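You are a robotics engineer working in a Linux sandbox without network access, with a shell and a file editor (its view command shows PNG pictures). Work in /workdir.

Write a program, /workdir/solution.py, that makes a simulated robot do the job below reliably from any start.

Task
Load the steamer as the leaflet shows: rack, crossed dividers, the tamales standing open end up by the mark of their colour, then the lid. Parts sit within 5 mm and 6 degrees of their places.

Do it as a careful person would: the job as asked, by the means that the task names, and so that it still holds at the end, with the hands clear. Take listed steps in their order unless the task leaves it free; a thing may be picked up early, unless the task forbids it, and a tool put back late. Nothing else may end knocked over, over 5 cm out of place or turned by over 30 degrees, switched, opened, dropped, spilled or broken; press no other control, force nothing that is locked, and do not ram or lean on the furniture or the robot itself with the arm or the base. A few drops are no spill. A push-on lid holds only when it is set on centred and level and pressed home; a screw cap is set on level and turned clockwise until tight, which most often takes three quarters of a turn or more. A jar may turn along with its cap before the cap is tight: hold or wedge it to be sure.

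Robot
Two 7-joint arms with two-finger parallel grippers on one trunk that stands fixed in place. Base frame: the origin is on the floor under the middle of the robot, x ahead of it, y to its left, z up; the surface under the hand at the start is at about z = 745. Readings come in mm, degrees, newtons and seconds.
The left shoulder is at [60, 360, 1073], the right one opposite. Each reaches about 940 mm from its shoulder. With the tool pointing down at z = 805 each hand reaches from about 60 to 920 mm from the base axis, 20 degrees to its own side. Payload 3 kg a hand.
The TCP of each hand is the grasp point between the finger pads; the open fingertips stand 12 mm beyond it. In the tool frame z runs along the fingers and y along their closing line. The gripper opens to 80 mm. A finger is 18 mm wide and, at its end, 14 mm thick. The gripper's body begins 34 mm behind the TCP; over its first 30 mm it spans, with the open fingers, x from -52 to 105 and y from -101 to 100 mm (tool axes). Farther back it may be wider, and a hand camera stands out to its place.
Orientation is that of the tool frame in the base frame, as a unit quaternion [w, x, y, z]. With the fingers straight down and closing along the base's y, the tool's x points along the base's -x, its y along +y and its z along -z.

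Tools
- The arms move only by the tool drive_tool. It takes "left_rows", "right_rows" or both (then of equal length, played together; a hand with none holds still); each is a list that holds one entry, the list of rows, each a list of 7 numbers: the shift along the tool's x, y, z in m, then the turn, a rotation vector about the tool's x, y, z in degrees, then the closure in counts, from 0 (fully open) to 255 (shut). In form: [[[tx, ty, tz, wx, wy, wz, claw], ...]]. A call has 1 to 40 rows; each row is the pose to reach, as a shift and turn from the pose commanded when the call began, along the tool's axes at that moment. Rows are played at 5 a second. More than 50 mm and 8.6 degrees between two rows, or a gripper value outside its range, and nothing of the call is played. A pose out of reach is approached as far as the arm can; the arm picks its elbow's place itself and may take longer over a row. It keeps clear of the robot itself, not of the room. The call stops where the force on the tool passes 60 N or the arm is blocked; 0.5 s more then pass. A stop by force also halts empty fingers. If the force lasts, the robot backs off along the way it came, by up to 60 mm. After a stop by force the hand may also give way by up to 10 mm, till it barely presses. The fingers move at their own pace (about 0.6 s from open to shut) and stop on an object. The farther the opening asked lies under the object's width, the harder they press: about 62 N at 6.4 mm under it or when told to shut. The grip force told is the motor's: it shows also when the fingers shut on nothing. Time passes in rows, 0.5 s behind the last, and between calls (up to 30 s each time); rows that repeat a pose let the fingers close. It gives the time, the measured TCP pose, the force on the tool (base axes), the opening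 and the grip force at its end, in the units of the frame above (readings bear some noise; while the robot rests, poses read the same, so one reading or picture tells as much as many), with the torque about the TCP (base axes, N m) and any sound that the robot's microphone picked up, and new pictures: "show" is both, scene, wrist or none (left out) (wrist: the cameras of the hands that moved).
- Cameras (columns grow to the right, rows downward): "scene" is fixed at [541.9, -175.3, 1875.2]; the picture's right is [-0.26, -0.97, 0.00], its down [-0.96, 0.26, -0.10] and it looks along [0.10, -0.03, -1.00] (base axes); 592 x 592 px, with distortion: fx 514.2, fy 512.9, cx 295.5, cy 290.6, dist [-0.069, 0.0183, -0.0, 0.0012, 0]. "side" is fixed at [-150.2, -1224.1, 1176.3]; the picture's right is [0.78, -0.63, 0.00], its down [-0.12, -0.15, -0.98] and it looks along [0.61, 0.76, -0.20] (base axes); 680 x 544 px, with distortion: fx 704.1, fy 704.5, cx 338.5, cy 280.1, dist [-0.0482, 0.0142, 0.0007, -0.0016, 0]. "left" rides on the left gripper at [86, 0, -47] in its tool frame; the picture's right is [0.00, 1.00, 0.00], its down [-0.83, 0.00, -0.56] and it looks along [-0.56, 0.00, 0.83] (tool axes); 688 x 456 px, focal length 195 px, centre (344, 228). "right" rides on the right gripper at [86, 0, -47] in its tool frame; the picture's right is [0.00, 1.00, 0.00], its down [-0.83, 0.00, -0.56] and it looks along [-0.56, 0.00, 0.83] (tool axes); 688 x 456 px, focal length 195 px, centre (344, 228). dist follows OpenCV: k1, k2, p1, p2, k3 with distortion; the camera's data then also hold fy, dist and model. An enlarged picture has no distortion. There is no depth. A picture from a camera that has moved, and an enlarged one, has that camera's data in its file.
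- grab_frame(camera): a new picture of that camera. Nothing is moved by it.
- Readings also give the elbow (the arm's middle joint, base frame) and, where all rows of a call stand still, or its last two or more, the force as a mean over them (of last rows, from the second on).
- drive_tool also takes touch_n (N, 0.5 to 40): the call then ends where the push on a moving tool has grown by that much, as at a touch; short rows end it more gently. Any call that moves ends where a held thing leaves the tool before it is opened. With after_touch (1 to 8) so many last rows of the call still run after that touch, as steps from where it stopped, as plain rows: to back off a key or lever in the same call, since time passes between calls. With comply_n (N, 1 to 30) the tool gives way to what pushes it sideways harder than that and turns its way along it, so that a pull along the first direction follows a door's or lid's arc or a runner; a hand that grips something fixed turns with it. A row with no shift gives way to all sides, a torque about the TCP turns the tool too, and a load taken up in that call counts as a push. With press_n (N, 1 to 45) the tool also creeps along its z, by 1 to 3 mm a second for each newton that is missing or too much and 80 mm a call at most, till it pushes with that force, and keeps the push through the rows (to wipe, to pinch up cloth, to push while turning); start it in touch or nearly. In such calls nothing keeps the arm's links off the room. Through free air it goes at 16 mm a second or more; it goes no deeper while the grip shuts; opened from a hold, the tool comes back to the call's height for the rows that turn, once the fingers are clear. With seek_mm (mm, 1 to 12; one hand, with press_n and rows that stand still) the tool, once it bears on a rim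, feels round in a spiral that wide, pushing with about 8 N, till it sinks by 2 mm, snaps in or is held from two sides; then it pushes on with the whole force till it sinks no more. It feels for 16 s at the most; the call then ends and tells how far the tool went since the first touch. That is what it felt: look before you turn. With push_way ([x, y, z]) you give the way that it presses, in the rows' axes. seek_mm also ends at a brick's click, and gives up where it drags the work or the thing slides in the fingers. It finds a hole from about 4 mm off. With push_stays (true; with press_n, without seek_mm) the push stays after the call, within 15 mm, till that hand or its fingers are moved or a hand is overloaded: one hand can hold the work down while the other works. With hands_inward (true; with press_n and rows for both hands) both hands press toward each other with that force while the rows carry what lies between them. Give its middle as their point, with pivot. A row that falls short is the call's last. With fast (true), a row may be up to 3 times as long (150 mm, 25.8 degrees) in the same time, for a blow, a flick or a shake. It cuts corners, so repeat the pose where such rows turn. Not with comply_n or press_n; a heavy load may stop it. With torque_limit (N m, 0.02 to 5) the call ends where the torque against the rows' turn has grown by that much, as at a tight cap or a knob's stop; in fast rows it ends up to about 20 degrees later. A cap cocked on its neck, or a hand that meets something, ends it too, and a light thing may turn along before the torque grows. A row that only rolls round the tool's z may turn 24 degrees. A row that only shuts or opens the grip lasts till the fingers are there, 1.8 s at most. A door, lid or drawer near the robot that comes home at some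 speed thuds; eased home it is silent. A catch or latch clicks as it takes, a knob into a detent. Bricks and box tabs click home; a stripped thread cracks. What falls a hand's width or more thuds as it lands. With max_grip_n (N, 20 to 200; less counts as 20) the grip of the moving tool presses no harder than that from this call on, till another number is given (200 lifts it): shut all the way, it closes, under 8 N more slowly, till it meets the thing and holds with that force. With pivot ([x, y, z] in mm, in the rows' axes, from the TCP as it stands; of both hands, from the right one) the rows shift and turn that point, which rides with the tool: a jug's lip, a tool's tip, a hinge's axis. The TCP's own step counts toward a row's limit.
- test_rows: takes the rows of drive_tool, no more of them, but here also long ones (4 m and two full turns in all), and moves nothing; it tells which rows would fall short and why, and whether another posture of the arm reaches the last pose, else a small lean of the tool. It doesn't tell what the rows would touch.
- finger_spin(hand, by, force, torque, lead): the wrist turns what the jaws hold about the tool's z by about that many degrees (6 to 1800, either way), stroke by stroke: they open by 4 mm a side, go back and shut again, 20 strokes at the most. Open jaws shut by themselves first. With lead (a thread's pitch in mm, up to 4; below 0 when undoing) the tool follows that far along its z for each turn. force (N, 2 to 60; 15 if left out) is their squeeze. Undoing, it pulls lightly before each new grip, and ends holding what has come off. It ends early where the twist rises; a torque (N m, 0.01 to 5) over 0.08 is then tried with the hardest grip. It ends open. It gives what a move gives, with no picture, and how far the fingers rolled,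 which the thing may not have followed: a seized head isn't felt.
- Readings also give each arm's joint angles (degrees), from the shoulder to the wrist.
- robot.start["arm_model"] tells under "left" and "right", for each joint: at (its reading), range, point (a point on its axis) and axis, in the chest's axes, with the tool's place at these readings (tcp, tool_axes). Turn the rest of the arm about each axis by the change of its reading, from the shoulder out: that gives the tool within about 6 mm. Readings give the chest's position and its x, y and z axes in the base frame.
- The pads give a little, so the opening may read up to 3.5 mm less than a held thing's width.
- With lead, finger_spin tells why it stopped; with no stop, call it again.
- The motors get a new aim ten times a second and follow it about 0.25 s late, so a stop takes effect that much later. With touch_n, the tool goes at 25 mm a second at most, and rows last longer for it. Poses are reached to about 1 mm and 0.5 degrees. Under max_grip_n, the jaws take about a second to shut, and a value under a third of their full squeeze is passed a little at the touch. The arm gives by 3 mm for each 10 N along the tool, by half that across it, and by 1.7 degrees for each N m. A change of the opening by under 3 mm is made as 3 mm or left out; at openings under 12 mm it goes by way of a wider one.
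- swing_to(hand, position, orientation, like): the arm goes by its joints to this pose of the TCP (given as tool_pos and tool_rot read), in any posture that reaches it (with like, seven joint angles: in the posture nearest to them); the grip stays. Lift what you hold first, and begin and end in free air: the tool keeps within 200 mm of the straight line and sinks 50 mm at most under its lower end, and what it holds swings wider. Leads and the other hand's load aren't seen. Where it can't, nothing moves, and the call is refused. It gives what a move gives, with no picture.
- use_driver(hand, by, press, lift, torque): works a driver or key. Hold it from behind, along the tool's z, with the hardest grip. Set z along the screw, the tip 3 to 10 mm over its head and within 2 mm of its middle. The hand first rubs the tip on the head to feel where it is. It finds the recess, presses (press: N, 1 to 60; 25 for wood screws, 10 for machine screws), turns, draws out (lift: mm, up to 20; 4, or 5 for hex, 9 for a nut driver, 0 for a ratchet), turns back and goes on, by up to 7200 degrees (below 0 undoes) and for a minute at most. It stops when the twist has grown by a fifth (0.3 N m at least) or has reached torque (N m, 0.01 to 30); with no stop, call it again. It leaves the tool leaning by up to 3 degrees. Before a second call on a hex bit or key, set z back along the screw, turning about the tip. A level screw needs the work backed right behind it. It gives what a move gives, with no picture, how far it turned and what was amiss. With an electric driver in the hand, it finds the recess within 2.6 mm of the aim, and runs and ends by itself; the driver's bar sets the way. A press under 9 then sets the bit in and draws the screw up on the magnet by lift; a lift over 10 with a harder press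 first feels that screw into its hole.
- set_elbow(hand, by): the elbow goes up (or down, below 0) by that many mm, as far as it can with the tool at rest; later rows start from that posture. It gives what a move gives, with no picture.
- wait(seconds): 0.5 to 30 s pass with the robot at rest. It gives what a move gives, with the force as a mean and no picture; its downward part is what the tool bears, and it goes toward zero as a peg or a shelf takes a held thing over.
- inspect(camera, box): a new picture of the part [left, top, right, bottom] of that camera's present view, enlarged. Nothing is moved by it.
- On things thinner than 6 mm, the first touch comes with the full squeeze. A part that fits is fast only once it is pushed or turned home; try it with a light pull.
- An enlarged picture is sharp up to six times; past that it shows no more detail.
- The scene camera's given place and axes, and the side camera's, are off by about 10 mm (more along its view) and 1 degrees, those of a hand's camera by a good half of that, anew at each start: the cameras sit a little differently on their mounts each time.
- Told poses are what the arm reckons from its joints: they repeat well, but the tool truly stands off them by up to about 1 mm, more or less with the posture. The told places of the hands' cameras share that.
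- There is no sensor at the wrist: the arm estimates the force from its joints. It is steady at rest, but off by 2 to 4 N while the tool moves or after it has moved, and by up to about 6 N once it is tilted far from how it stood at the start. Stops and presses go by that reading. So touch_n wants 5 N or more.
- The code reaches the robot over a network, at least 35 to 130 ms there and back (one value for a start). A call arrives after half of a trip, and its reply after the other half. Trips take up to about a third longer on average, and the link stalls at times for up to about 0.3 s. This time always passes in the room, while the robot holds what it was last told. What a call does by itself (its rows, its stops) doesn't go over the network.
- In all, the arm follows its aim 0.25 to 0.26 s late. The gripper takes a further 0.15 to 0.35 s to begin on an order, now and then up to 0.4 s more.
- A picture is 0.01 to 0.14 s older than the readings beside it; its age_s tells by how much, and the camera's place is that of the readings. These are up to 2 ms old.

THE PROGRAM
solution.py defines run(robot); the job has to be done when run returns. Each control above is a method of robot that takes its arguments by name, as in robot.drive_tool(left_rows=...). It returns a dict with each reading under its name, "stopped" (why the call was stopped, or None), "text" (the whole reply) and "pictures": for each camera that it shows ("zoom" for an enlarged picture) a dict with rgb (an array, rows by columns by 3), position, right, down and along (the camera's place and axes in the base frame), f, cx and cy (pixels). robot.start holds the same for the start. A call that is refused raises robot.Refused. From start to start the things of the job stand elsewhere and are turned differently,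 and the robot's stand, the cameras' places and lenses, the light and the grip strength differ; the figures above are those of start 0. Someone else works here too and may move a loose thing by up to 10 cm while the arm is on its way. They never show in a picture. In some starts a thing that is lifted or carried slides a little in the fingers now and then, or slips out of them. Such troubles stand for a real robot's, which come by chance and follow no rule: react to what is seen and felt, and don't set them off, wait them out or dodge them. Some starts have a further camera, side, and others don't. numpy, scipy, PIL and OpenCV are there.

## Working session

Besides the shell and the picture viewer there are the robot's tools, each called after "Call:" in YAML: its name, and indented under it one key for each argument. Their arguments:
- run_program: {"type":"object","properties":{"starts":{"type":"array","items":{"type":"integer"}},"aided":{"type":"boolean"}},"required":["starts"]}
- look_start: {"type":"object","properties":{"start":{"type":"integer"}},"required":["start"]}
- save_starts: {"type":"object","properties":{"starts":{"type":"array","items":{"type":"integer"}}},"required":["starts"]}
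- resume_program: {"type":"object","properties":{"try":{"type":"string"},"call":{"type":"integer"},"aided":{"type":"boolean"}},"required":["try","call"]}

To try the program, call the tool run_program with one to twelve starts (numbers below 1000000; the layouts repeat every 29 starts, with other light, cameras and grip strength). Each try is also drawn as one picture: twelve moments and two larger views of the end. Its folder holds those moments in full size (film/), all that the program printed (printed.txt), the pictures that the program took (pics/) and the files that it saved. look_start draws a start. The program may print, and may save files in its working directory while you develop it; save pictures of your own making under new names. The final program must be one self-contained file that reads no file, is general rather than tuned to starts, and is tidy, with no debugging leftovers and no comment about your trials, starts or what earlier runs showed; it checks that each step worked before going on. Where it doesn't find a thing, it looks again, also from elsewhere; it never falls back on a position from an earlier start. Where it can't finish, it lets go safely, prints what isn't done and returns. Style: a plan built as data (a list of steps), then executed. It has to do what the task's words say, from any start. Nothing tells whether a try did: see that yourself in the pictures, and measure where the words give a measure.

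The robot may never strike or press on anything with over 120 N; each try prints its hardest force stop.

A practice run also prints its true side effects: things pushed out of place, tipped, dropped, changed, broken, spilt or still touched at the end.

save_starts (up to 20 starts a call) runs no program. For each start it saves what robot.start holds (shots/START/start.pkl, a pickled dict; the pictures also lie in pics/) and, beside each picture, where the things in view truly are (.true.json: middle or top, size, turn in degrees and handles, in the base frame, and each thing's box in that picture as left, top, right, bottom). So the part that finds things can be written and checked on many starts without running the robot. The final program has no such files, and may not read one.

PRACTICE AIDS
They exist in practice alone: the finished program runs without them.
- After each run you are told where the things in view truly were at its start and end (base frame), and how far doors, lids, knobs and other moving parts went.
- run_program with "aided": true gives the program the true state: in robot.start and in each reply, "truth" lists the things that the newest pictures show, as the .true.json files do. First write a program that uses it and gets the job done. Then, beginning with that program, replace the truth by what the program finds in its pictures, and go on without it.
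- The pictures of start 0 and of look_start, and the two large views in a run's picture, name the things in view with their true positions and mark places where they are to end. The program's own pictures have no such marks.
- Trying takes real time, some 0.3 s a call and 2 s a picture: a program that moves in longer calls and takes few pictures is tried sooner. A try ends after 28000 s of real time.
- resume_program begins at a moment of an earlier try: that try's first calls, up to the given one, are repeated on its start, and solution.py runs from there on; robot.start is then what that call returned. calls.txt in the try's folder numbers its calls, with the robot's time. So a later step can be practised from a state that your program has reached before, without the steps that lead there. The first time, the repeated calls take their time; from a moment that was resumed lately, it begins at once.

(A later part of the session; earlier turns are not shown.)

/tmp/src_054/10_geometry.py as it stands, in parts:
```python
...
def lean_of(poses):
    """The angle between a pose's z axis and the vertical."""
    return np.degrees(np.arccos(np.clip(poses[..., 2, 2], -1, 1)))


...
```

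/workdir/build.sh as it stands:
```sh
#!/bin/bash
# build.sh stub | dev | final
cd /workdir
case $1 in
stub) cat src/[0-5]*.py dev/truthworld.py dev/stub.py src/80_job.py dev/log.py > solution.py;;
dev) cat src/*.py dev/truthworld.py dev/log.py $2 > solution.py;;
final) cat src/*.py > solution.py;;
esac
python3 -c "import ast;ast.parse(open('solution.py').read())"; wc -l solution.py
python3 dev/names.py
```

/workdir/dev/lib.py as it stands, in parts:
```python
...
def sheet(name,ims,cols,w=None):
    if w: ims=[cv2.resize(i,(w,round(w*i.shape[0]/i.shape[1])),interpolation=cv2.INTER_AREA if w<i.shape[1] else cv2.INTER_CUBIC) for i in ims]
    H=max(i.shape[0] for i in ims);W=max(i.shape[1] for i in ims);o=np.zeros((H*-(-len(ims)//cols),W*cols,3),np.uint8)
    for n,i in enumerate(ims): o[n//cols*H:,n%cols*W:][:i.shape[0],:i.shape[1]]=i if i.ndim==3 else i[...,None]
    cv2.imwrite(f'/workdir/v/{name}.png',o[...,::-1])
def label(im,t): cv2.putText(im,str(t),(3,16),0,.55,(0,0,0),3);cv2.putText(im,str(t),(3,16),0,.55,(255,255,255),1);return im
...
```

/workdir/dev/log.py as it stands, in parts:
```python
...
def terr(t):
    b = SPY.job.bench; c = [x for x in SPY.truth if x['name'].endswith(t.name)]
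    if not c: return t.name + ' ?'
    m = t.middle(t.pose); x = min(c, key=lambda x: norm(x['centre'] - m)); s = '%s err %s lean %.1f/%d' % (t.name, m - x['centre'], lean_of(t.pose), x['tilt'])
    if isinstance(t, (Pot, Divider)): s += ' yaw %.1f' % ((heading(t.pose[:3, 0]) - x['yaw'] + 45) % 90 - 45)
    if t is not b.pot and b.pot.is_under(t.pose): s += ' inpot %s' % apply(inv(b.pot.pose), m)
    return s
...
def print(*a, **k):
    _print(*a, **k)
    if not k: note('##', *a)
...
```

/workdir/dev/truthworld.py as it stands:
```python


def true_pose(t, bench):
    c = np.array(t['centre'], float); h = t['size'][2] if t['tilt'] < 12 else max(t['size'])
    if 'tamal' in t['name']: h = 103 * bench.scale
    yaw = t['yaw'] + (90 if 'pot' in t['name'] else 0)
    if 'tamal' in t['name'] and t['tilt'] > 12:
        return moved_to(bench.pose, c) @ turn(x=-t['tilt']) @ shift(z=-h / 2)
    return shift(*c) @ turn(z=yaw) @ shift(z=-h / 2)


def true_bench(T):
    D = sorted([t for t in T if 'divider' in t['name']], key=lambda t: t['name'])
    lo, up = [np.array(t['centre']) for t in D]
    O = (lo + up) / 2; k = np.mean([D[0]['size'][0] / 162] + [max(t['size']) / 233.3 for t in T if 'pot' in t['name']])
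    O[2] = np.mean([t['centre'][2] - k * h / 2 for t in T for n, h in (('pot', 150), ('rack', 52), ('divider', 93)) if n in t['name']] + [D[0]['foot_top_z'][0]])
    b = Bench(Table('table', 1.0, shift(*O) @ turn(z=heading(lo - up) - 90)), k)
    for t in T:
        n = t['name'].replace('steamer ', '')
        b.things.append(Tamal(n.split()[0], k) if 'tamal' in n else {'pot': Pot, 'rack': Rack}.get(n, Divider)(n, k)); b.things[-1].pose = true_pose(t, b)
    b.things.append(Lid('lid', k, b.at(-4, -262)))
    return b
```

Call:
run_program:
  starts: [231,242,233,239]

```text
start 231: the program did not end by itself; ended at 40 s after 27 calls; force stops 0; side effects: none; picture: runs/058_start231/film.png
truly, at the start (base frame, mm): steamer pot middle [735.0, -138.0, 822.0], turned -97.0 degrees; steamer rack middle [839.0, 110.0, 773.0], turned -97.0 degrees; lower divider middle [820.0, -12.0, 793.0], turned -7.0 degrees; upper divider middle [789.0, -277.0, 793.0], turned -7.0 degrees; green tamal middle [594.0, -518.0, 789.0], turned 178.0 degrees; green tamal middle [590.0, -300.0, 798.0], turned -97.0 degrees; green tamal middle [704.0, 114.0, 798.0], turned -97.0 degrees; red tamal middle [647.0, -375.0, 798.0], turned -97.0 degrees; red tamal middle [697.0, 47.0, 798.0], turned -97.0 degrees; red tamal middle [647.0, 189.0, 798.0], turned -97.0 degrees; pink tamal middle [655.0, -308.0, 798.0], turned -97.0 degrees; pink tamal middle [794.0, 269.0, 774.0], turned -68.0 degrees; pink tamal middle [639.0, 121.0, 798.0], turned -97.0 degrees; yellow tamal middle [671.0, -536.0, 789.0], turned -135.0 degrees; yellow tamal middle [582.0, -368.0, 798.0], turned -97.0 degrees; yellow tamal middle [631.0, 54.0, 798.0], turned -97.0 degrees
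truly, at the end (base frame, mm): steamer pot middle [735.0, -138.0, 822.0], turned -97.0 degrees; steamer rack middle [839.0, 110.0, 773.0], turned -97.0 degrees; lower divider middle [820.0, -12.0, 793.0], turned -7.0 degrees; upper divider middle [789.0, -277.0, 793.0], turned -7.0 degrees; green tamal middle [594.0, -518.0, 789.0], turned 178.0 degrees; green tamal middle [590.0, -300.0, 798.0], turned -97.0 degrees; green tamal middle [704.0, 114.0, 798.0], turned -97.0 degrees; red tamal middle [647.0, -375.0, 798.0], turned -97.0 degrees; red tamal middle [697.0, 47.0, 798.0], turned -97.0 degrees; red tamal middle [647.0, 189.0, 798.0], turned -97.0 degrees; pink tamal middle [655.0, -308.0, 798.0], turned -97.0 degrees; pink tamal middle [794.0, 269.0, 774.0], turned -68.0 degrees; pink tamal middle [639.0, 121.0, 798.0], turned -97.0 degrees; yellow tamal middle [671.0, -536.0, 789.0], turned -135.0 degrees; yellow tamal middle [582.0, -368.0, 798.0], turned -97.0 degrees; yellow tamal middle [631.0, 54.0, 798.0], turned -97.0 degrees

start 242: the simulator could not run this start; take another

start 233: the program ran to its end; ended at 1470 s after 803 calls; force stops 0; side effects: none; picture: runs/058_start233/film.png
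truly, at the start (base frame, mm): steamer pot middle [741.0, -203.0, 832.0], turned 88.0 degrees; steamer rack middle [887.0, 56.0, 783.0], turned -95.0 degrees; lower divider middle [871.0, -67.0, 803.0], turned -5.0 degrees; upper divider middle [848.0, -333.0, 803.0], turned -5.0 degrees; green tamal middle [664.0, -524.0, 808.0], turned 92.0 degrees; green tamal middle [649.0, -362.0, 808.0], turned -95.0 degrees; green tamal middle [752.0, 55.0, 808.0], turned -95.0 degrees; red tamal middle [709.0, -435.0, 808.0], turned -95.0 degrees; red tamal middle [746.0, -12.0, 808.0], turned -95.0 degrees; red tamal middle [692.0, 129.0, 808.0], turned -95.0 degrees; pink tamal middle [715.0, -368.0, 808.0], turned -95.0 degrees; pink tamal middle [764.0, 222.0, 789.0], turned -71.0 degrees; pink tamal middle [686.0, 61.0, 808.0], turned -95.0 degrees; yellow tamal middle [715.0, -586.0, 799.0], turned -64.0 degrees; yellow tamal middle [643.0, -430.0, 808.0], turned -95.0 degrees; yellow tamal middle [680.0, -6.0, 808.0], turned -95.0 degrees
truly, at the end (base frame, mm): steamer pot middle [722.0, -217.0, 832.0], turned 89.0 degrees; steamer rack middle [722.0, -217.0, 786.0], turned -95.0 degrees; lower divider middle [722.0, -216.0, 833.0], turned 89.0 degrees; upper divider middle [722.0, -217.0, 833.0], turned 179.0 degrees; green tamal middle [703.0, -155.0, 838.0], turned -147.0 degrees; green tamal middle [662.0, -194.0, 838.0], turned 145.0 degrees; green tamal middle [697.0, -190.0, 838.0], turned 83.0 degrees; red tamal middle [700.0, -278.0, 838.0], turned 174.0 degrees; red tamal middle [663.0, -235.0, 838.0], turned -76.0 degrees; red tamal middle [695.0, -242.0, 838.0], turned 174.0 degrees; pink tamal middle [740.0, -278.0, 838.0], turned -76.0 degrees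; pink tamal middle [763.0, 213.0, 766.0], turned 30.0 degrees; pink tamal middle [784.0, -239.0, 838.0], turned -104.0 degrees; yellow tamal middle [715.0, -586.0, 799.0], turned -64.0 degrees; yellow tamal middle [644.0, -430.0, 808.0], turned -95.0 degrees; yellow tamal middle [680.0, -6.0, 808.0], turned -95.0 degrees
stand each pink tamal by its mark: the pink tamal is not where it should be
stand each pink tamal by its mark: the pink tamal is not where it should be
stand each pink tamal by its mark: the pink tamal is not where it should be
stand each pink tamal by its mark: the pink tamal is not where it should be
stand each pink tamal by its mark: the pink tamal is not where it should be
Not done: stand each pink tamal by its mark; stand each yellow tamal by its mark; see that all tamales stand; put on the lid; clear the hands

start 239: the program ran to its end; ended at 1368 s after 858 calls; force stops 0; side effects: none; picture: runs/058_start239/film.png
truly, at the start (base frame, mm): steamer pot middle [773.0, -39.0, 828.0], turned -90.0 degrees; steamer rack middle [852.0, 235.0, 776.0], turned -90.0 degrees; lower divider middle [847.0, 104.0, 798.0], turned 0.0 degrees; upper divider middle [849.0, -182.0, 798.0], turned 0.0 degrees; green tamal middle [672.0, -401.0, 803.0], turned 136.0 degrees; green tamal middle [642.0, -229.0, 803.0], turned -90.0 degrees; green tamal middle [709.0, 222.0, 803.0], turned -90.0 degrees; red tamal middle [712.0, -301.0, 803.0], turned -90.0 degrees; red tamal middle [710.0, 150.0, 803.0], turned -90.0 degrees; red tamal middle [639.0, 293.0, 803.0], turned -90.0 degrees; pink tamal middle [712.0, -229.0, 803.0], turned -90.0 degrees; pink tamal middle [707.0, 334.0, 803.0], turned -178.0 degrees; pink tamal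 middle [639.0, 221.0, 803.0], turned -90.0 degrees; yellow tamal middle [766.0, -425.0, 803.0], turned -106.0 degrees; yellow tamal middle [642.0, -301.0, 803.0], turned -90.0 degrees; yellow tamal middle [640.0, 150.0, 803.0], turned -90.0 degrees
truly, at the end (base frame, mm): steamer pot middle [704.0, -53.0, 828.0], turned -88.0 degrees; steamer rack middle [703.0, -53.0, 780.0], turned -180.0 degrees; lower divider middle [705.0, -54.0, 830.0], turned -88.0 degrees; upper divider middle [704.0, -53.0, 830.0], turned 2.0 degrees; green tamal middle [728.0, -116.0, 835.0], turned 136.0 degrees; green tamal middle [769.0, -73.0, 835.0], turned -123.0 degrees; green tamal middle [733.0, -78.0, 835.0], turned -99.0 degrees; red tamal middle [724.0, 14.0, 835.0], turned -18.0 degrees; red tamal middle [768.0, -28.0, 835.0], turned -111.0 degrees; red tamal middle [731.0, -27.0, 835.0], turned -13.0 degrees; pink tamal middle [680.0, 10.0, 835.0], turned -111.0 degrees; pink tamal middle [674.0, -28.0, 835.0], turned 147.0 degrees; pink tamal middle [639.0, -33.0, 835.0], turned 102.0 degrees; yellow tamal middle [680.0, -84.0, 835.0], turned -63.0 degrees; yellow tamal middle [685.0, -119.0, 835.0], turned -47.0 degrees; yellow tamal middle [639.0, -78.0, 835.0], turned 157.0 degrees
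The steamer is loaded.
```

```bash
cd /workdir; cat runs/058_start231/printed.txt | tail; tail -3 runs/058_start231/calls.txt; ls runs/058_start231 runs/058_start242; free -m; cat /sys/fs/cgroup/memory.max /sys/fs/cgroup/memory.events 2>/dev/null; cat /tmp/surv9.txt; ps aux --sort=-rss | head -5
```

```text
25 39.5 s drive_tool
26 39.6 s inspect
27 39.7 s inspect
runs/058_start231:
calls.txt
film
film.png
pics
printed.txt
solution.py

runs/058_start242:
pics
printed.txt
solution.py
               total        used        free      shared  buff/cache   available
Mem:            3984         356        3657          13         189        3628
Swap:              0           0           0
start29 21s 0.36-0.51 0.14rp
start30 93s 0.29-0.47 0.08rp [r 0.29/0 0.21/90] [p 0.18/0 0.44/48] pink e2 l50/53 s0.42
start36 21s 0.35-0.48 0.11rp
start39 72s 0.34-0.50 0.08rp [p 0.18/0 0.43/34] pink e3 l35/35 s0.42
start45 61s 0.30-0.49 0.08rp [p 0.16/0 0.43/50] pink e2 l51/50 s0.40
start47 75s 0.32-0.48 0.08rg [r 0.30/0 0.30/0] [p 0.30/0 0.42/31] pink e1 l32/31 s0.40
start48 20s 0.37-0.49 0.16rp
start50 22s 0.36-0.49 0.16rp
start51 20s 0.32-0.51 0.13rp
start52 20s 0.35-0.49 0.10rp
start53 55s 0.32-0.49 0.09rp [p 0.30/0 0.39/50] pink e4 l51/53 s0.41
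start57 75s 0.28-0.49 0.06rp [r 0.26/0 0.25/3] [p 0.12/0 0.39/59] pink e2 l60/61 s0.38
start5 22s 0.36-0.48 0.14rp
start61 23s 0.35-0.45 0.15yg
start32 23s 0.38-0.48 0.15rp
start3 22s 0.37-0.51 0.13rp
start43 22s 0.35-0.51 0.14rp
start34 22s 0.35-0.52 0.12rp
start39 67s 0.34-0.48 0.07rp [p 0.18/0 0.43/36] pink e1 l36/35 s0.41
start58 75s 0.28-0.49 0.06rp [r 0.28/0 0.26/3] [r 0.26/0 0.22/101]
start7 22s 0.35-0.46 0.10rp
start201 23s 0.35-0.47 0.13rp
start202 62s 0.35-0.48 0.13rp [p 0.17/0 0.43/58] pink e2 l59/61 s0.40
start204 100s 0.28-0.47 0.07rp [r 0.30/0 0.29/2] [r 0.29/0 0.29/1] [p 0.18/0 0.42/57] pink e2 l59/61 s0.40
start205 23s 0.35-0.51 0.11rp
start206 23s 0.35-0.49 0.12rp
start207 23s 0.35-0.49 0.11rp
start208 24s 0.34-0.51 0.16rp
USER       PID %CPU %MEM    VSZ   RSS TTY      STAT START   TIME COMMAND
root         1  0.3  0.3  66368 14292 ?        S<Ll 02:33   5:03 /process_api --firecracker-init --addr 0.0.0.0:2024 --max-ws-buffer-size 32768 --block-local-connections --log-vsock-port 5002 --control-vsock-port 5001 --listen-vsock-port 2024 --tcp-readiness-only --auth-required
agent    14875  0.0  0.1   7112  4224 ?        R    23:46   0:00 ps aux --sort=-rss
agent    14864  0.0  0.0   6156  3364 ?        S    23:46   0:00 bash /dev/fd/3
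```

View /workdir/runs/058_start233/film.png

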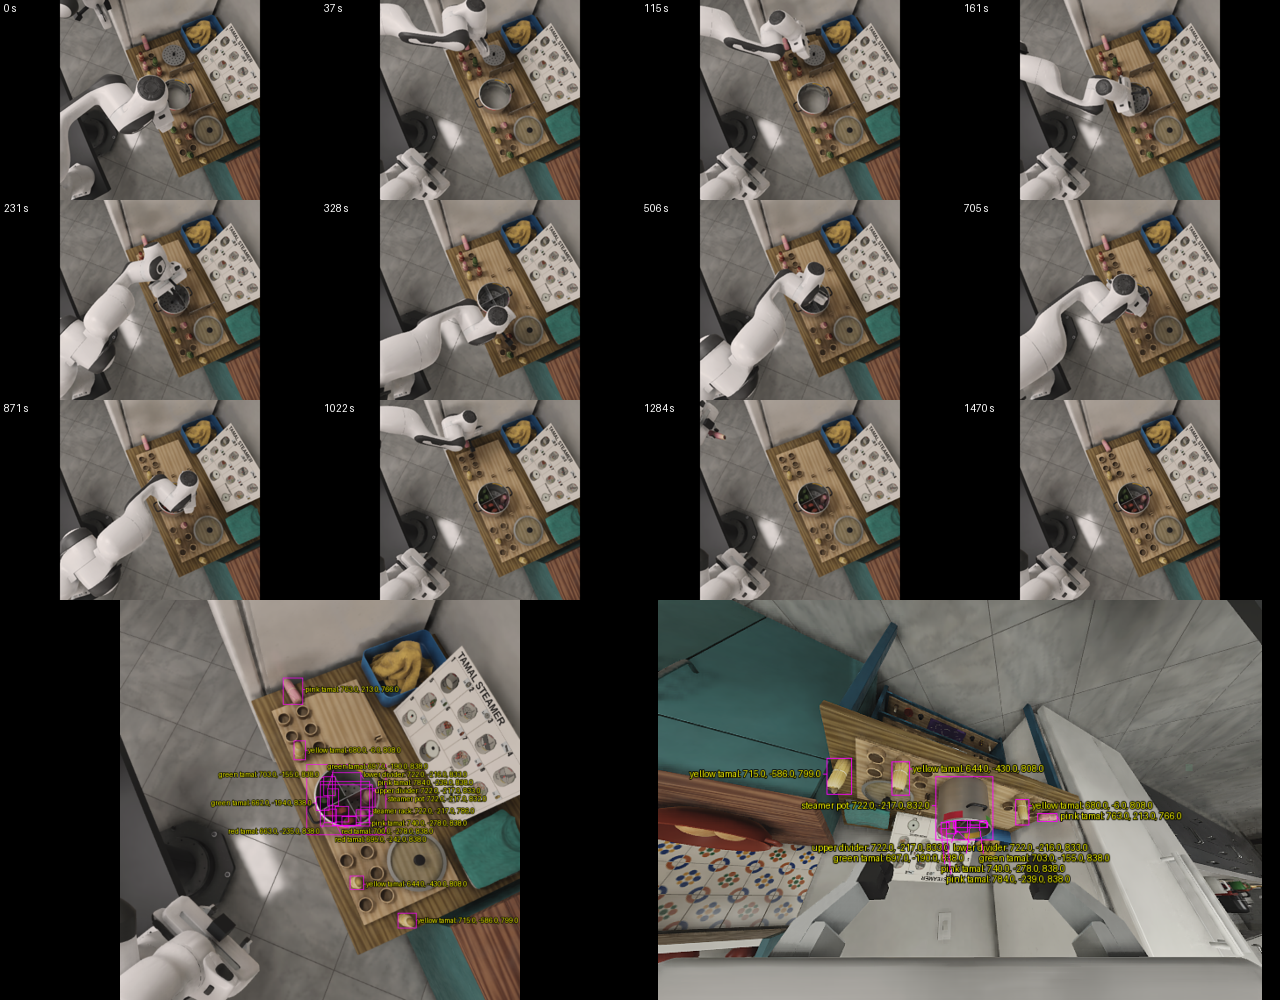

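```bash
cd /workdir && ls runs/058_start233/pics | tail -40 | tr '\n' ' '; ls runs/058_start233/pics | wc -l; awk '$2>990 && $2<1130' runs/058_start233/calls.txt | awk '{printf "%s:%s:%s ",$1,$2,substr($4,1,3)}'; cat dev/log.py; dmesg 2>/dev/null | tail -5
```

```text
724_zoom.json 724_zoom.png 725_zoom.json 725_zoom.png 740_zoom.json 740_zoom.png 741_zoom.json 741_zoom.png 753_zoom.json 753_zoom.png 755_zoom.json 755_zoom.png 757_zoom.json 757_zoom.png 760_zoom.json 760_zoom.png 761_zoom.json 761_zoom.png 776_zoom.json 776_zoom.png 777_zoom.json 777_zoom.png 789_zoom.json 789_zoom.png 791_zoom.json 791_zoom.png 793_zoom.json 793_zoom.png 797_zoom.json 797_zoom.png 798_zoom.json 798_zoom.png 813_zoom.json 813_zoom.png 814_zoom.json 814_zoom.png 838_zoom.json 838_zoom.png 839_zoom.json 839_zoom.png 312
574:990.2:dri 575:990.6:ins 576:996.0:dri 577:996.4:ins 578:1002.4:dri 579:1003.5:dri 580:1004.9:dri 581:1006.5:dri 582:1007.9:dri 583:1009.2:dri 584:1010.8:dri 585:1012.1:dri 586:1013.3:dri 587:1014.9:dri 588:1016.4:dri 589:1017.9:dri 590:1019.5:dri 591:1021.8:dri 592:1038.4:dri 593:1039.9:dri 594:1041.1:dri 595:1042.4:dri 596:1043.7:dri 597:1045.0:dri 598:1047.8:dri 599:1050.8:dri 600:1052.1:swi 601:1055.1:dri 602:1056.5:swi 603:1059.4:dri 604:1060.9:swi 605:1063.9:dri 606:1065.2:swi 607:1066.6:dri 608:1068.0:dri 609:1069.3:dri 610:1070.5:swi 611:1071.9:dri 612:1073.2:dri 613:1075.7:dri 614:1076.0:ins 615:1076.6:ins 616:1079.3:dri 617:1080.9:dri 618:1082.4:dri 619:1083.9:dri 620:1085.6:dri 621:1087.7:dri 622:1090.1:dri 623:1093.8:dri 624:1096.0:dri 625:1097.5:set 626:1100.6:dri 627:1100.9:ins 628:1103.5:dri 629:1103.9:ins 630:1106.6:dri 631:1106.9:ins 632:1109.7:dri 633:1110.7:dri 634:1111.0:ins 635:1111.5:ins 

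# ---- development logging ----
import pickle, sys, time
LOG = open('log.txt', 'w')
np.set_printoptions(precision=1, suppress=True, linewidth=220)
def note(*a):
    print(*a, file=LOG, flush=True)
class Spy:
    def __init__(s, robot):
        s.robot = robot; s.start = dict(robot.start); s.start['pictures'] = {c: robot.start['pictures'].get(c) or robot.grab_frame(camera=c)['pictures'][c] for c in ('scene', 'left', 'right')}; s.Refused = robot.Refused; s.n = 0; s.job = None; s.focus = None; s.truth = []; s.tn = 0
    def __getattr__(s, name):
        def call(**kw):
            r = getattr(s.robot, name)(**kw); s.n += 1; s.last = r
            f = sys._getframe(1); st = []
            while f: st.append(f.f_code.co_name); f = f.f_back
            st = [x for x in st[:st.index('_run') if '_run' in st else None] if x not in ('open_to', 'drive', 'try_go', 'go', 'do', 'load', 'look_at', 'look', 'whole', 'run', '<module>', '_app', '_run_code', '_run_module_as_main')][:3]
            if name in ('inspect', 'grab_frame'):
                s.truth = (r.get('truth') or []) + (s.truth if s.tn == s.n - 1 else []); s.tn = s.n
                p = dict(r['pictures']['zoom' if name == 'inspect' else kw['camera']]); rgb = p.pop('rgb'); j = s.job
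                p.update(cam=kw['camera'], truth=r.get('truth'), stack=st, png=cv2.imencode('.png', rgb)[1])
                if j:
                    p['arms'] = {k: (a.pose, a.width, a.held and j.bench.things.index(a.held), a.grasp and a.grasp.hold) for k, a in j.arms.items()}
                    p['corr'] = {k: (c.pose, c.cast) for k, c in j.eyes.cameras.items()}
                    if j.bench: p['bench'] = (j.bench.pose, j.bench.scale, [(t.name, t.pose, t.in_pot, t.stretch) for t in j.bench.things]); p['focus'] = getattr(s, 'focus', None)
                pickle.dump(p, open('p%04d.pkl' % s.n, 'wb')); note(s.n, name, kw['camera'], *st)
            else:
                side = kw.get('hand') or ('left' if 'left_rows' in kw else 'right')
                extra = [l[:110] for l in r['text'].split('\n') if l.strip() and not l.startswith(('left_', 'right_', 'chest', 'time_s', 'truth')) and 'joints allow' not in l and 'stops so' not in l]
                note(s.n, r['time_s'], side[0], *st, np.array(r[side + '_tool_pos']), 'F', np.array(r[side + '_wrist_force']), 'w', r[side + '_gripper_width'], r[side + '_finger_force'], 'q', np.round(r[side + '_joint angles']).astype(int), *extra)
                if r['stopped'] and 'pinch' not in st or any('ound' in e or 'thud' in e for e in extra): print('  !', s.n, side, *st, np.array(r[side + '_wrist_force']), [e[:50] for e in extra][:2])
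            return r
        return call
_job_init = Job.__init__
def _init(self, robot):
    _job_init(self, robot); robot.job = self
Job.__init__ = _init
_approach = Job.approach
def _app(self, arm, thing, *a):
    SPY.focus = self.bench.things.index(thing); note('== approach', thing.name, arm.side, 'lean', round(180 - lean_of(a[0])))
    return _approach(self, arm, thing, *a)
Job.approach = _app
def terr(t):
    b = SPY.job.bench; c = [x for x in SPY.truth if x['name'].endswith(t.name)]
    if not c: return t.name + ' ?'
    m = t.middle(t.pose); x = min(c, key=lambda x: norm(x['centre'] - m)); s = '%s err %s lean %.1f/%d' % (t.name, m - x['centre'], lean_of(t.pose), x['tilt'])
    if isinstance(t, (Pot, Divider)): s += ' yaw %.1f' % ((heading(t.pose[:3, 0]) - x['yaw'] + 45) % 90 - 45)
    if t is not b.pot and b.pot.is_under(t.pose): s += ' inpot %s' % apply(inv(b.pot.pose), m)
    return s
def _wrap(cls, name, after):
    f = getattr(cls, name)
    def _app(*a, **k):
        t0 = time.process_time(); r = f(*a, **k); after(r, time.process_time() - t0, *a); return r
    setattr(cls, name, _app)
_wrap(Eyes, 'match', lambda r, dt, e, t, v, *a: note('   match', t.name, '%.2f' % r, len(v), '%.1fs' % dt))
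_wrap(Eyes, 'measure', lambda r, dt, e, t, *a: e.bench.things and note('   measure', terr(t)))
_wrap(Eyes, 'measure_held', lambda r, dt, e, arm, *a: note('   held', apply(inv(arm.pose), arm.held.middle(arm.held.pose)), *[terr(t) for t in (arm.held, *a)]))
_print = print
def print(*a, **k):
    _print(*a, **k)
    if not k: note('##', *a)
_run = run
def run(robot):
    global SPY
    SPY = Spy(robot)
    try: _run(SPY)
    except Exception as e:
        import traceback; note(traceback.format_exc()); print('CRASH', repr(e), [(f.name, f.lineno) for f in traceback.extract_tb(e.__traceback__)[-3:]])
```

```bash
cd /workdir && cat > dev/pics.py <<'E'
# pics.py run name cols width n... : sheet of a try's own pictures
import sys,cv2,numpy as np
run,name,cols,w=sys.argv[1:5];cols=int(cols);w=int(w);ims=[]
for n in sys.argv[5:]:
    i=cv2.imread(f'/workdir/runs/{run}/pics/{int(n):03d}_zoom.png')
    if i is None: continue
    i=cv2.resize(i,(w,round(w*i.shape[0]/i.shape[1])),interpolation=cv2.INTER_AREA);cv2.putText(i,n,(3,16),0,.55,(0,0,0),3);cv2.putText(i,n,(3,16),0,.55,(255,255,255),1);ims.append(i)
H=max(i.shape[0] for i in ims);o=np.zeros((H*-(-len(ims)//cols),w*cols,3),np.uint8)
for n,i in enumerate(ims): o[n//cols*H:,n%cols*w:][:i.shape[0],:w]=i
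cv2.imwrite(f'/workdir/v/{name}.png',o)
E
python3 dev/pics.py 058_start233 d1 3 400 573 575 577 614 615 666 667; sed -n 655,670p runs/058_start233/calls.txt | tr '\n' ' '
```

```text
655 1162.9 s drive_tool 656 1165.0 s drive_tool 657 1167.1 s drive_tool 658 1170.8 s drive_tool 659 1173.2 s drive_tool 660 1174.5 s set_elbow 661 1177.4 s drive_tool 662 1177.8 s inspect 663 1180.3 s drive_tool 664 1180.7 s inspect 665 1183.3 s drive_tool 666 1183.7 s inspect 667 1186.7 s drive_tool 668 1187.7 s drive_tool 669 1188.1 s inspect 670 1188.6 s inspect [ WARN:0@0.096] global loadsave.cpp:275 findDecoder imread_('/workdir/runs/058_start233/pics/614_zoom.png'): can't open/read file: check file path/integrity
[ WARN:0@0.096] global loadsave.cpp:275 findDecoder imread_('/workdir/runs/058_start233/pics/615_zoom.png'): can't open/read file: check file path/integrity
[ WARN:0@0.096] global loadsave.cpp:275 findDecoder imread_('/workdir/runs/058_start233/pics/666_zoom.png'): can't open/read file: check file path/integrity
[ WARN:0@0.096] global loadsave.cpp:275 findDecoder imread_('/workdir/runs/058_start233/pics/667_zoom.png'): can't open/read file: check file path/integrity
```

View /workdir/v/d1.png

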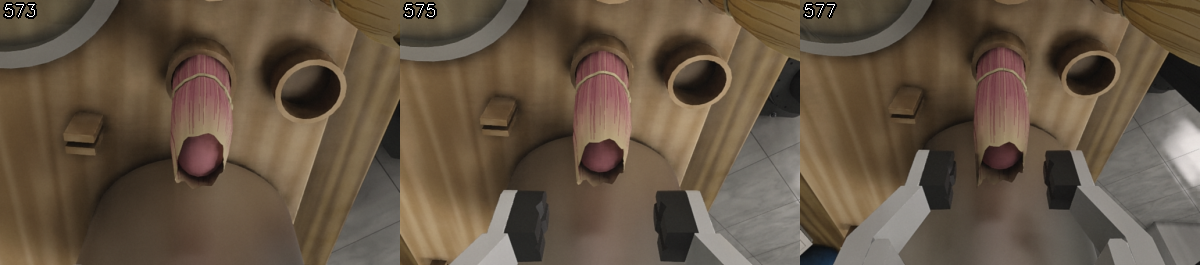

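```bash
cd /workdir && ls runs/058_start233/pics | grep png | cut -c1-3 | tail -45 | tr '\n' ' '; echo; grep inspect runs/058_start233/calls.txt | tail -45 | cut -d' ' -f1 | tr '\n' ' '; grep -c swing runs/058_start233/calls.txt; grep swing runs/058_start233/calls.txt | cut -d' ' -f1 | tr '\n' ' '
```

```text
561 569 573 575 577 596 597 601 602 609 625 627 629 668 669 681 683 685 688 689 704 705 717 719 721 724 725 740 741 753 755 757 760 761 776 777 789 791 793 797 798 813 814 838 839 
512 519 523 525 527 545 546 550 551 558 573 575 577 614 615 627 629 631 634 635 649 650 662 664 666 669 670 684 685 697 699 701 704 705 719 720 732 734 736 740 741 755 756 780 781 35
19 20 59 60 61 62 64 65 66 67 69 70 71 72 74 75 76 77 564 565 600 602 604 606 610 640 644 675 678 710 714 746 750 771 772 
```

```bash
cd /workdir && python3 dev/pics.py 058_start233 d2 3 420 625 627 629 668 669 705
```

```text
(no output)
```

View /workdir/v/d2.png

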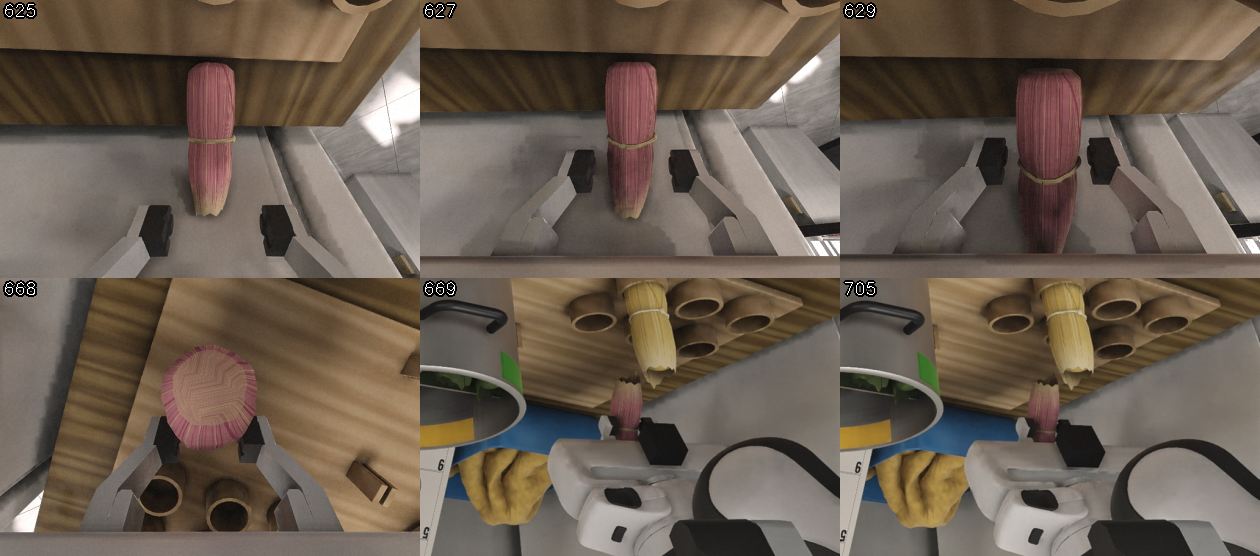

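```bash
cd /workdir && cat > dev/x2.py <<'E'
PLAN = PLAN[:1]
_run2 = run
def run(robot):
    _run2(robot)
    import resource
    print('rss', resource.getrusage(resource.RUSAGE_SELF).ru_maxrss // 1024, 'cpu %.0f' % time.process_time(), [terr(t) for t in SPY.job.bench.things if 'tamal' in t.name and lean_of(t.pose) > 4])
E
./build.sh dev dev/x2.py
```

```text
1876 solution.py
```

Call:
run_program:
  starts: [233,231]
  aided: true

```text
start 233: the program ran to its end; ended at 46 s after 30 calls; force stops 0; side effects: none; picture: runs/059_start233/film.png
truly, at the start (base frame, mm): steamer pot middle [741.0, -203.0, 832.0], turned 88.0 degrees; steamer rack middle [887.0, 56.0, 783.0], turned -95.0 degrees; lower divider middle [871.0, -67.0, 803.0], turned -5.0 degrees; upper divider middle [848.0, -333.0, 803.0], turned -5.0 degrees; green tamal middle [664.0, -524.0, 808.0], turned 92.0 degrees; green tamal middle [649.0, -362.0, 808.0], turned -95.0 degrees; green tamal middle [752.0, 55.0, 808.0], turned -95.0 degrees; red tamal middle [709.0, -435.0, 808.0], turned -95.0 degrees; red tamal middle [746.0, -12.0, 808.0], turned -95.0 degrees; red tamal middle [692.0, 129.0, 808.0], turned -95.0 degrees; pink tamal middle [715.0, -368.0, 808.0], turned -95.0 degrees; pink tamal middle [764.0, 222.0, 789.0], turned -71.0 degrees; pink tamal middle [686.0, 61.0, 808.0], turned -95.0 degrees; yellow tamal middle [715.0, -586.0, 799.0], turned -64.0 degrees; yellow tamal middle [643.0, -430.0, 808.0], turned -95.0 degrees; yellow tamal middle [680.0, -6.0, 808.0], turned -95.0 degrees
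truly, at the end (base frame, mm): steamer pot middle [741.0, -203.0, 832.0], turned 88.0 degrees; steamer rack middle [887.0, 56.0, 783.0], turned -95.0 degrees; lower divider middle [871.0, -67.0, 803.0], turned -5.0 degrees; upper divider middle [848.0, -333.0, 803.0], turned -5.0 degrees; green tamal middle [664.0, -524.0, 808.0], turned 92.0 degrees; green tamal middle [649.0, -362.0, 808.0], turned -95.0 degrees; green tamal middle [752.0, 55.0, 808.0], turned -95.0 degrees; red tamal middle [709.0, -435.0, 808.0], turned -95.0 degrees; red tamal middle [746.0, -12.0, 808.0], turned -95.0 degrees; red tamal middle [692.0, 129.0, 808.0], turned -95.0 degrees; pink tamal middle [715.0, -368.0, 808.0], turned -95.0 degrees; pink tamal middle [764.0, 222.0, 789.0], turned -71.0 degrees; pink tamal middle [686.0, 61.0, 808.0], turned -95.0 degrees; yellow tamal middle [715.0, -586.0, 799.0], turned -64.0 degrees; yellow tamal middle [643.0, -430.0, 808.0], turned -95.0 degrees; yellow tamal middle [680.0, -6.0, 808.0], turned -95.0 degrees
The steamer is loaded.
rss 888 cpu 79 ['pink tamal err [-0.8  0.   2. ] lean 51.3/53']

start 231: the program ran to its end; ended at 40 s after 27 calls; force stops 0; side effects: none; picture: runs/059_start231/film.png
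truly, at the start (base frame, mm): steamer pot middle [735.0, -138.0, 822.0], turned -97.0 degrees; steamer rack middle [839.0, 110.0, 773.0], turned -97.0 degrees; lower divider middle [820.0, -12.0, 793.0], turned -7.0 degrees; upper divider middle [789.0, -277.0, 793.0], turned -7.0 degrees; green tamal middle [594.0, -518.0, 789.0], turned 178.0 degrees; green tamal middle [590.0, -300.0, 798.0], turned -97.0 degrees; green tamal middle [704.0, 114.0, 798.0], turned -97.0 degrees; red tamal middle [647.0, -375.0, 798.0], turned -97.0 degrees; red tamal middle [697.0, 47.0, 798.0], turned -97.0 degrees; red tamal middle [647.0, 189.0, 798.0], turned -97.0 degrees; pink tamal middle [655.0, -308.0, 798.0], turned -97.0 degrees; pink tamal middle [794.0, 269.0, 774.0], turned -68.0 degrees; pink tamal middle [639.0, 121.0, 798.0], turned -97.0 degrees; yellow tamal middle [671.0, -536.0, 789.0], turned -135.0 degrees; yellow tamal middle [582.0, -368.0, 798.0], turned -97.0 degrees; yellow tamal middle [631.0, 54.0, 798.0], turned -97.0 degrees
truly, at the end (base frame, mm): steamer pot middle [735.0, -138.0, 822.0], turned -97.0 degrees; steamer rack middle [839.0, 110.0, 773.0], turned -97.0 degrees; lower divider middle [820.0, -12.0, 793.0], turned -7.0 degrees; upper divider middle [789.0, -277.0, 793.0], turned -7.0 degrees; green tamal middle [594.0, -518.0, 789.0], turned 178.0 degrees; green tamal middle [590.0, -300.0, 798.0], turned -97.0 degrees; green tamal middle [704.0, 114.0, 798.0], turned -97.0 degrees; red tamal middle [647.0, -375.0, 798.0], turned -97.0 degrees; red tamal middle [697.0, 47.0, 798.0], turned -97.0 degrees; red tamal middle [647.0, 189.0, 798.0], turned -97.0 degrees; pink tamal middle [655.0, -308.0, 798.0], turned -97.0 degrees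; pink tamal middle [794.0, 269.0, 774.0], turned -68.0 degrees; pink tamal middle [639.0, 121.0, 798.0], turned -97.0 degrees; yellow tamal middle [671.0, -536.0, 789.0], turned -135.0 degrees; yellow tamal middle [582.0, -368.0, 798.0], turned -97.0 degrees; yellow tamal middle [631.0, 54.0, 798.0], turned -97.0 degrees
The steamer is loaded.
rss 862 cpu 81 ['pink tamal err [ 0.4 -0.5  2. ] lean 59.4/61']
```

```bash
cd /workdir && cat src/30_planner*
```

```text
# ---------------------------------------------------------------------------
# Choosing arms, grasps and ways. "Room" is a distance from an obstacle or a
# joint's limit, in units of the least that is safe: 1 or more will do.
# ---------------------------------------------------------------------------

SHOULDERS = {"left": np.array([60.0, 360.0, 1073.0]), "right": np.array([60.0, -360.0, 1073.0])}
MIRROR = {"left": -1, "right": 1}  # the way in which an arm's joints count
UPPER_ARM, FOREARM, FOREARM_KINK, WRIST_OFFSET, HAND_LENGTH = 326.6, 392.8, 12.1, 88.0, 207.0
ROLL_MIDDLE, ROLL_RANGE = -45.0, 164.0
AMPLE_ROOM = 5.0
APPROACH_PLAY, RELEASE_PLAY = 14.0, 4.0  # how much wider than the thing the fingers open
PROD_PLAY = 5.0  # how far from the rack's post a divider is lowered to prod it
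SLIDE_PLAY = 5.0  # how far from its spot the pot may stay

Posture = namedtuple("Posture", "room roll balls")
Move = namedtuple("Move", "cost side grasp pick")


def hand_balls(opening):
    """Balls that cover the hand: x, y, z in the tool's frame, radius and safe distance."""
    def balls(xs, ys, z, radius=0, safe=3):
        return grid(xs, ys, [z], [radius], [safe])

    parts = []
    for z, thickness, count in ((12, 14.5, 6), (3, 14.5, 2), (-6, 14.5, 2), (-12, 18.3, 2),
                                (-18, 22, 2), (-24, 26, 2)):
        across = opening / 2 + np.linspace(0, thickness, count)
        parts.append(balls(np.linspace(-9, 9, count + 1), np.r_[across, -across], z, safe=1.3))
    for z, half, count in ((-34, 19, 27), (-45, 24, 27), (-70, 29, 9), (-100, 31, 3)):
        parts.append(balls((-half, half), np.linspace(-103, 103, count), z))
    parts += [balls([0], np.linspace(-103, 103, 11), -34), balls((-9, 9), (-103, 103), -34),
              balls((-40, -46, -52), np.linspace(-20, 20, 6), -47), balls([-52], (-20, 0, 20), -84),
              balls([93], [0], -65.5, 20, 4), balls((45, 65), [0], -80, 16, 4),
              balls([0], [0], -130, 48, 6), balls([0], [0], -185, 50, 6),
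              balls([0], [0], -240, 52, 6)]
    return np.concatenate(parts)


def posture(side, tools):
    """How the arm stands, elbow up, at each of the tool's poses."""
    shoulder, along = SHOULDERS[side], tools[:, :3, 2]
    back = place_of(tools) - HAND_LENGTH * along
    forearm = unit(unit(back - shoulder) - 0.3 * UP)
    for _ in range(4):
        out = unit(forearm - along * dot(forearm, along)[:, None])
        wrist = back - WRIST_OFFSET * out
        span, line = norm(wrist - shoulder, axis=-1), unit(wrist - shoulder)
        over = unit(UP - line * line[:, 2:])
        cosine = (FOREARM ** 2 + span ** 2 - UPPER_ARM ** 2) / (2 * FOREARM * span)
        dip = np.arccos(np.clip(cosine, -1, 1))[:, None] + np.radians(FOREARM_KINK)
        forearm = line * np.cos(dip) - over * np.sin(dip)
    hinge, x_axis = np.cross(out, along), tools[:, :3, 0]
    twist = np.degrees(np.arccos(np.clip(dot(hinge, np.cross(over, line)), -1, 1)))
    bend = np.degrees(np.arccos(np.clip(dot(forearm, along), -1, 1)))
    roll = wrapped(heading([-dot(out, x_axis), MIRROR[side] * dot(hinge, x_axis)]), ROLL_MIDDLE)
    room = np.min([(UPPER_ARM + FOREARM - span) / 8, (span - 230) / 20, (120 - twist) / 15,
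                   (bend - 9) / 4, (ROLL_RANGE - abs(roll - ROLL_MIDDLE)) / 7], axis=0)
    bulge = MIRROR[side] * hinge
    links = ((wrist, 56), (wrist + 80 * bulge, 50), (wrist + 70 * bulge - 100 * forearm, 42),
             (wrist - 200 * forearm, 62), (wrist - 300 * forearm, 66))
    balls = np.stack([np.c_[at, np.tile([radius, 10], (len(at), 1))] for at, radius in links], 1)
    return Posture(room, roll, balls)


def room_at(bench, side, tools, opening, without=()):
    """The room of arm and hand at each of the tool's poses."""
    room, _, arm = posture(side, tools)
    hand = hand_balls(opening)
    reached = np.flatnonzero(room > 0.5)
    for begin in range(0, len(reached), 200):
        some = reached[begin:begin + 200]
        balls = np.concatenate([np.tile(hand, (len(some), 1, 1)), arm[some]], axis=1)
        balls[:, :len(hand), :3] = (hand[:, :3] @ tools[some, :3, :3].transpose(0, 2, 1)
                                    + place_of(tools[some])[:, None])
        points, radius, safe = np.split(balls.reshape(-1, 5), [3, 4], axis=1)
        free = bench.distance(points, (radius + AMPLE_ROOM * safe)[:, 0], without)[:, None] - radius
        room[some] = np.minimum(room[some], (free / safe).reshape(len(some), -1).min(axis=1))
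    return np.minimum(room, AMPLE_ROOM)


def elbow_room(bench, side, tools):
    """How many mm the forearm stays from the furniture at each of the tool's poses."""
    balls = posture(side, tools).balls
    return (bench.table.distance(balls[..., :3]) - balls[..., 3]).min(axis=1)


def best_holds(bench, side, thing, poses, hold, opening, clear_level, least_room=1.0):
    """For each pose of the thing: the cost and the tool's pose of the best way to hold it so.

    The arm also has to reach the height at which all of the thing is over clear_level.
    """
    spins = np.array([turn(z=angle) for angle in thing.spins])
    tools = (poses[:, None] @ spins @ hold).reshape(-1, 4, 4)
    lifted = tools.copy()
    lifted[:, 2, 3] += np.repeat(np.maximum(clear_level - thing.lowest(poses), 0), len(spins))
    handy = (abs(tools[:, 2, 1]) < 0.3) & (lean_of(tools) > 120)
    room = np.where(handy, posture(side, lifted).room, 0)
    fit = room >= least_room
    room[fit] = np.minimum(room[fit], room_at(bench, side, tools[fit], opening, [thing]))
    costs = ((180 - lean_of(tools)) / 30) ** 2 + 20 * tools[:, 2, 1] ** 2
    costs = np.where(room >= least_room, costs + 6 / np.maximum(room, least_room) ** 2, np.inf)
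    best = costs.reshape(len(poses), -1).argmin(axis=1) + len(spins) * np.arange(len(poses))
    return costs[best], tools[best]


def best_release(bench, side, thing, targets, grasp, least_room=1.0):
    """The cost and the tool's pose of the best way to set a held thing down."""
    options = [(cost + thing.fall_cost * fall, raised(pose, fall)) for pose, cost, falls in targets for fall in falls]
    extra, released = map(np.array, zip(*options))
    costs, tools = best_holds(bench, side, thing, released, grasp.hold,
                              grasp.width + RELEASE_PLAY, bench.level(Pot.height + 10), least_room)
    best = np.argmin(costs + extra)
    return costs[best] + extra[best], tools[best]


def best_moves(bench, thing, poses, *stops):
    """For each pose of the thing, the best move from there to one of the targets of each stop."""
    moves = [Move(np.inf, None, None, None)] * len(poses)
    for side in SHOULDERS if all(stops) and len(poses) else ():
        for grasp in thing.grasps(poses[0]):
            costs, picks = best_holds(bench, side, thing, np.array(poses), grasp.hold,
                                      grasp.width + APPROACH_PLAY, bench.level(Tamal.height + 10))
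            if any(costs + grasp.cost < [move.cost for move in moves]):
                onward = sum(best_release(bench, side, thing, targets, grasp)[0] for targets in stops)
                moves = [Move(cost, side, grasp, pick) if cost < move.cost else move
                         for move, cost, pick in zip(moves, costs + grasp.cost + onward, picks)]
    return moves


def free_spots(bench, tamal, lying):
    """Poses in which a tamal may be set down on the bare board."""
    spots = [bench.at(x, y) for x, y in grid(range(-195, 30, 27), range(-300, 301, 20))]
    length = tamal.scale * tamal.height
    if lying:
        flat = shift(z=tamal.scale * tamal.radius) @ turn(y=90) @ shift(z=-length / 2)
        spots = [spot @ turn(z=yaw) @ flat for spot in spots[::3] for yaw in range(0, 360, 20)]
    axes = np.array([apply(spot, np.outer(np.linspace(0, length, 6), UP)) for spot in spots])
    axes[..., 2] = bench.level(24)
    free = bench.distance(axes.reshape(-1, 3), 60, [tamal], flat=False).reshape(len(spots), -1)
    return [spot for spot, least in zip(spots, free.min(axis=1)) if least > 30]


def stages(bench, thing, place):
    """Lists of targets: the thing's place, then spots from which a new grasp reaches the list before."""
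    targets = [(place, 0.0, thing.falls)]
    yield targets
    for lying in (False, True) if isinstance(thing, Tamal) else ():
        spots = free_spots(bench, thing, lying)
        onward = best_moves(bench, thing, spots, targets)
        targets = [(spot, then.cost, (1.0, 2.5)) for spot, then in zip(spots, onward) if then.cost < np.inf]
        yield targets


def next_move(bench, things, place):
    """Which of the things gets to the place with the fewest grasps, and by what first move."""
    for lists in zip(*(stages(bench, thing, place) for thing in things)):
        moves = [best_moves(bench, thing, [thing.pose], targets)[0] for thing, targets in zip(things, lists)]
        best = np.argmin([move.cost for move in moves])
        if moves[best].cost < np.inf:
            return things[best], moves[best]
    raise Setback("no grasp brings the %s to its place" % things[0].name)


def next_release(bench, arm, choices):
    """The pose to which to lower a held thing: over the first list of targets within reach, if any."""
    for targets in filter(None, choices):
        cost, tool = best_release(bench, arm.side, arm.held, targets, arm.grasp, 0.55)
        if cost < np.inf:
            return tool @ inv(arm.grasp.hold)
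    return None


def prodding_targets(bench):
    """Targets in which a divider's corner stands in the pot, just outside the rack's post."""
    rack, = bench.named("rack")
    outward = heading(place_of(rack.pose) - place_of(bench.pot.pose))
    targets = []
    for skew, flip in grid((0, -20, 20, -40, 40), (0, 180)):
        corner = turn(z=outward + skew - 90) @ shift(0, 8.2 * rack.scale + PROD_PLAY, 33 * rack.scale) @ turn(z=flip)
        for slant, aside in ((62, 11), (70, 23)):
            slanted = shift(aside) @ turn(y=-slant) @ shift(Divider.radius * rack.scale)
            targets.append((shift(*place_of(rack.pose)) @ corner @ slanted, abs(skew) / 10, (0.0,)))
    return targets


def loading_spot(bench):
    """Where the pot is within reach and lets the hand get at the dividers beside it."""
    pot, start = bench.pot, bench.pot.pose
    options = []
    for x, y in grid((-135, -150, -165), (-30, -15, 0, 15, 30)):
        goal = place_of(bench.at(x, y))
        way = np.linspace(place_of(start), goal, 6)[1:] + [0, 0, 60]
        if bench.distance(way, 130, [pot], flat=False).min() > 98 * pot.scale:
            pot.pose = moved_to(start, place_of(bench.at(x + SLIDE_PLAY, y)))
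            cost = sum(best_moves(bench, part, [part.pose], [(pot.place(pot.seats[name]), 0.0, part.falls)])[0].cost
                       for name in bench.slots for part in bench.named(name) if part.in_pot is None)
            options.append((cost + (-135 - x) / 3 + (y / 20) ** 2, moved_to(start, goal)))
    pot.pose = start
    return min(options, key=first, default=(np.inf, start))[1]


def best_slide(bench, goal):
    """The arm, and its pose on the pot's rim, that draws or pushes the pot straight to a goal, if any."""
    pot = bench.pot
    way = place_of(goal) - place_of(pot.pose)
    rim = shift(83.75 * pot.scale) @ turn(z=90)
    tools = np.array([shift(*place_of(pot.pose)) @ turn(z=heading(way) + behind) @ rim
                      @ turn(z=flip) @ pot.from_above(14, tilt)
                      for behind, tilt, flip in grid((0, 180), (0, 15), (0, 180))])
    options = []
    for side in SHOULDERS:
        room = np.min([room_at(bench, side, by @ tools, 24, [pot])
                       for by in (shift(), shift(*way), shift(z=60))], axis=0)
        options += [(min(free, 3) - index / 8, side, tool)
                    for index, (free, tool) in enumerate(zip(room, tools)) if free >= 1]
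    return max(options, key=first, default=(0, None, None))[1:]


def between(side, start, goal, shares):
    """The tool's poses on a straight way, turning the way round that the wrist allows."""
    ends = []
    for pose, roll in zip((start, goal), posture(side, np.array([start, goal])).roll):
        swing = unit(np.cross(-UP, pose[:3, 2])) * (180 - lean_of(pose))
        yaw = heading(-(turn(*-swing) @ pose)[:3, 0])
        yaw = wrapped(yaw, heading(place_of(pose) - SHOULDERS[side]) - MIRROR[side] * roll)
        ends.append(np.r_[place_of(pose), swing, yaw])
    mixed = ends[0] + np.outer(shares, ends[1] - ends[0])
    return np.array([shift(*m[:3]) @ turn(*m[3:6]) @ tool_pose((0, 0, 0), m[6]) for m in mixed])


def way_up(side, pose, level):
    """Poses that lead straight up to a level, but last toward the shoulder if reach ends."""
    top = raised(pose, max(level - pose[2, 3], 0))
    inward = unit((SHOULDERS[side] - place_of(top)) * [1, 1, 0])
    tops = np.array([shift(*inward * by) @ top for by in range(0, 61, 6)])
    reached = np.argmax(posture(side, tops).room >= 0.9)
    if reached == 0:
        return [top]
    return [raised(pose, max(level - 65 - pose[2, 3], 0)), tops[reached]]


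def way_across(bench, side, start, goal, opening, without):
    """Poses that lead from start to goal, drawn toward the open front where room is short."""
    front = place_of(bench.at(-290, 170 if side == "left" else -100, 300))
    ways = []
    for share in (0, 0.15, 0.3, 0.5, 0.75, 1):
        corners = [start] + [shift(*share * (front - place_of(pose))) @ pose
                             for pose in (start, goal) if share] + [goal]
        poses = np.concatenate([between(side, a, b, np.linspace(0, 1, 20))
                                for a, b in zip(corners, corners[1:])])
        room = room_at(bench, side, poses, opening, without)
        if room.min() >= min(room[0], room[-1], 2.5) - 0.2:
            return corners[1:]
        ways.append((room.min(), corners[1:]))
    least, way = max(ways, key=first)
    if least < min(0.5, room[0] - 1.5):
        raise Setback("the arm has no free way")
    return way
```

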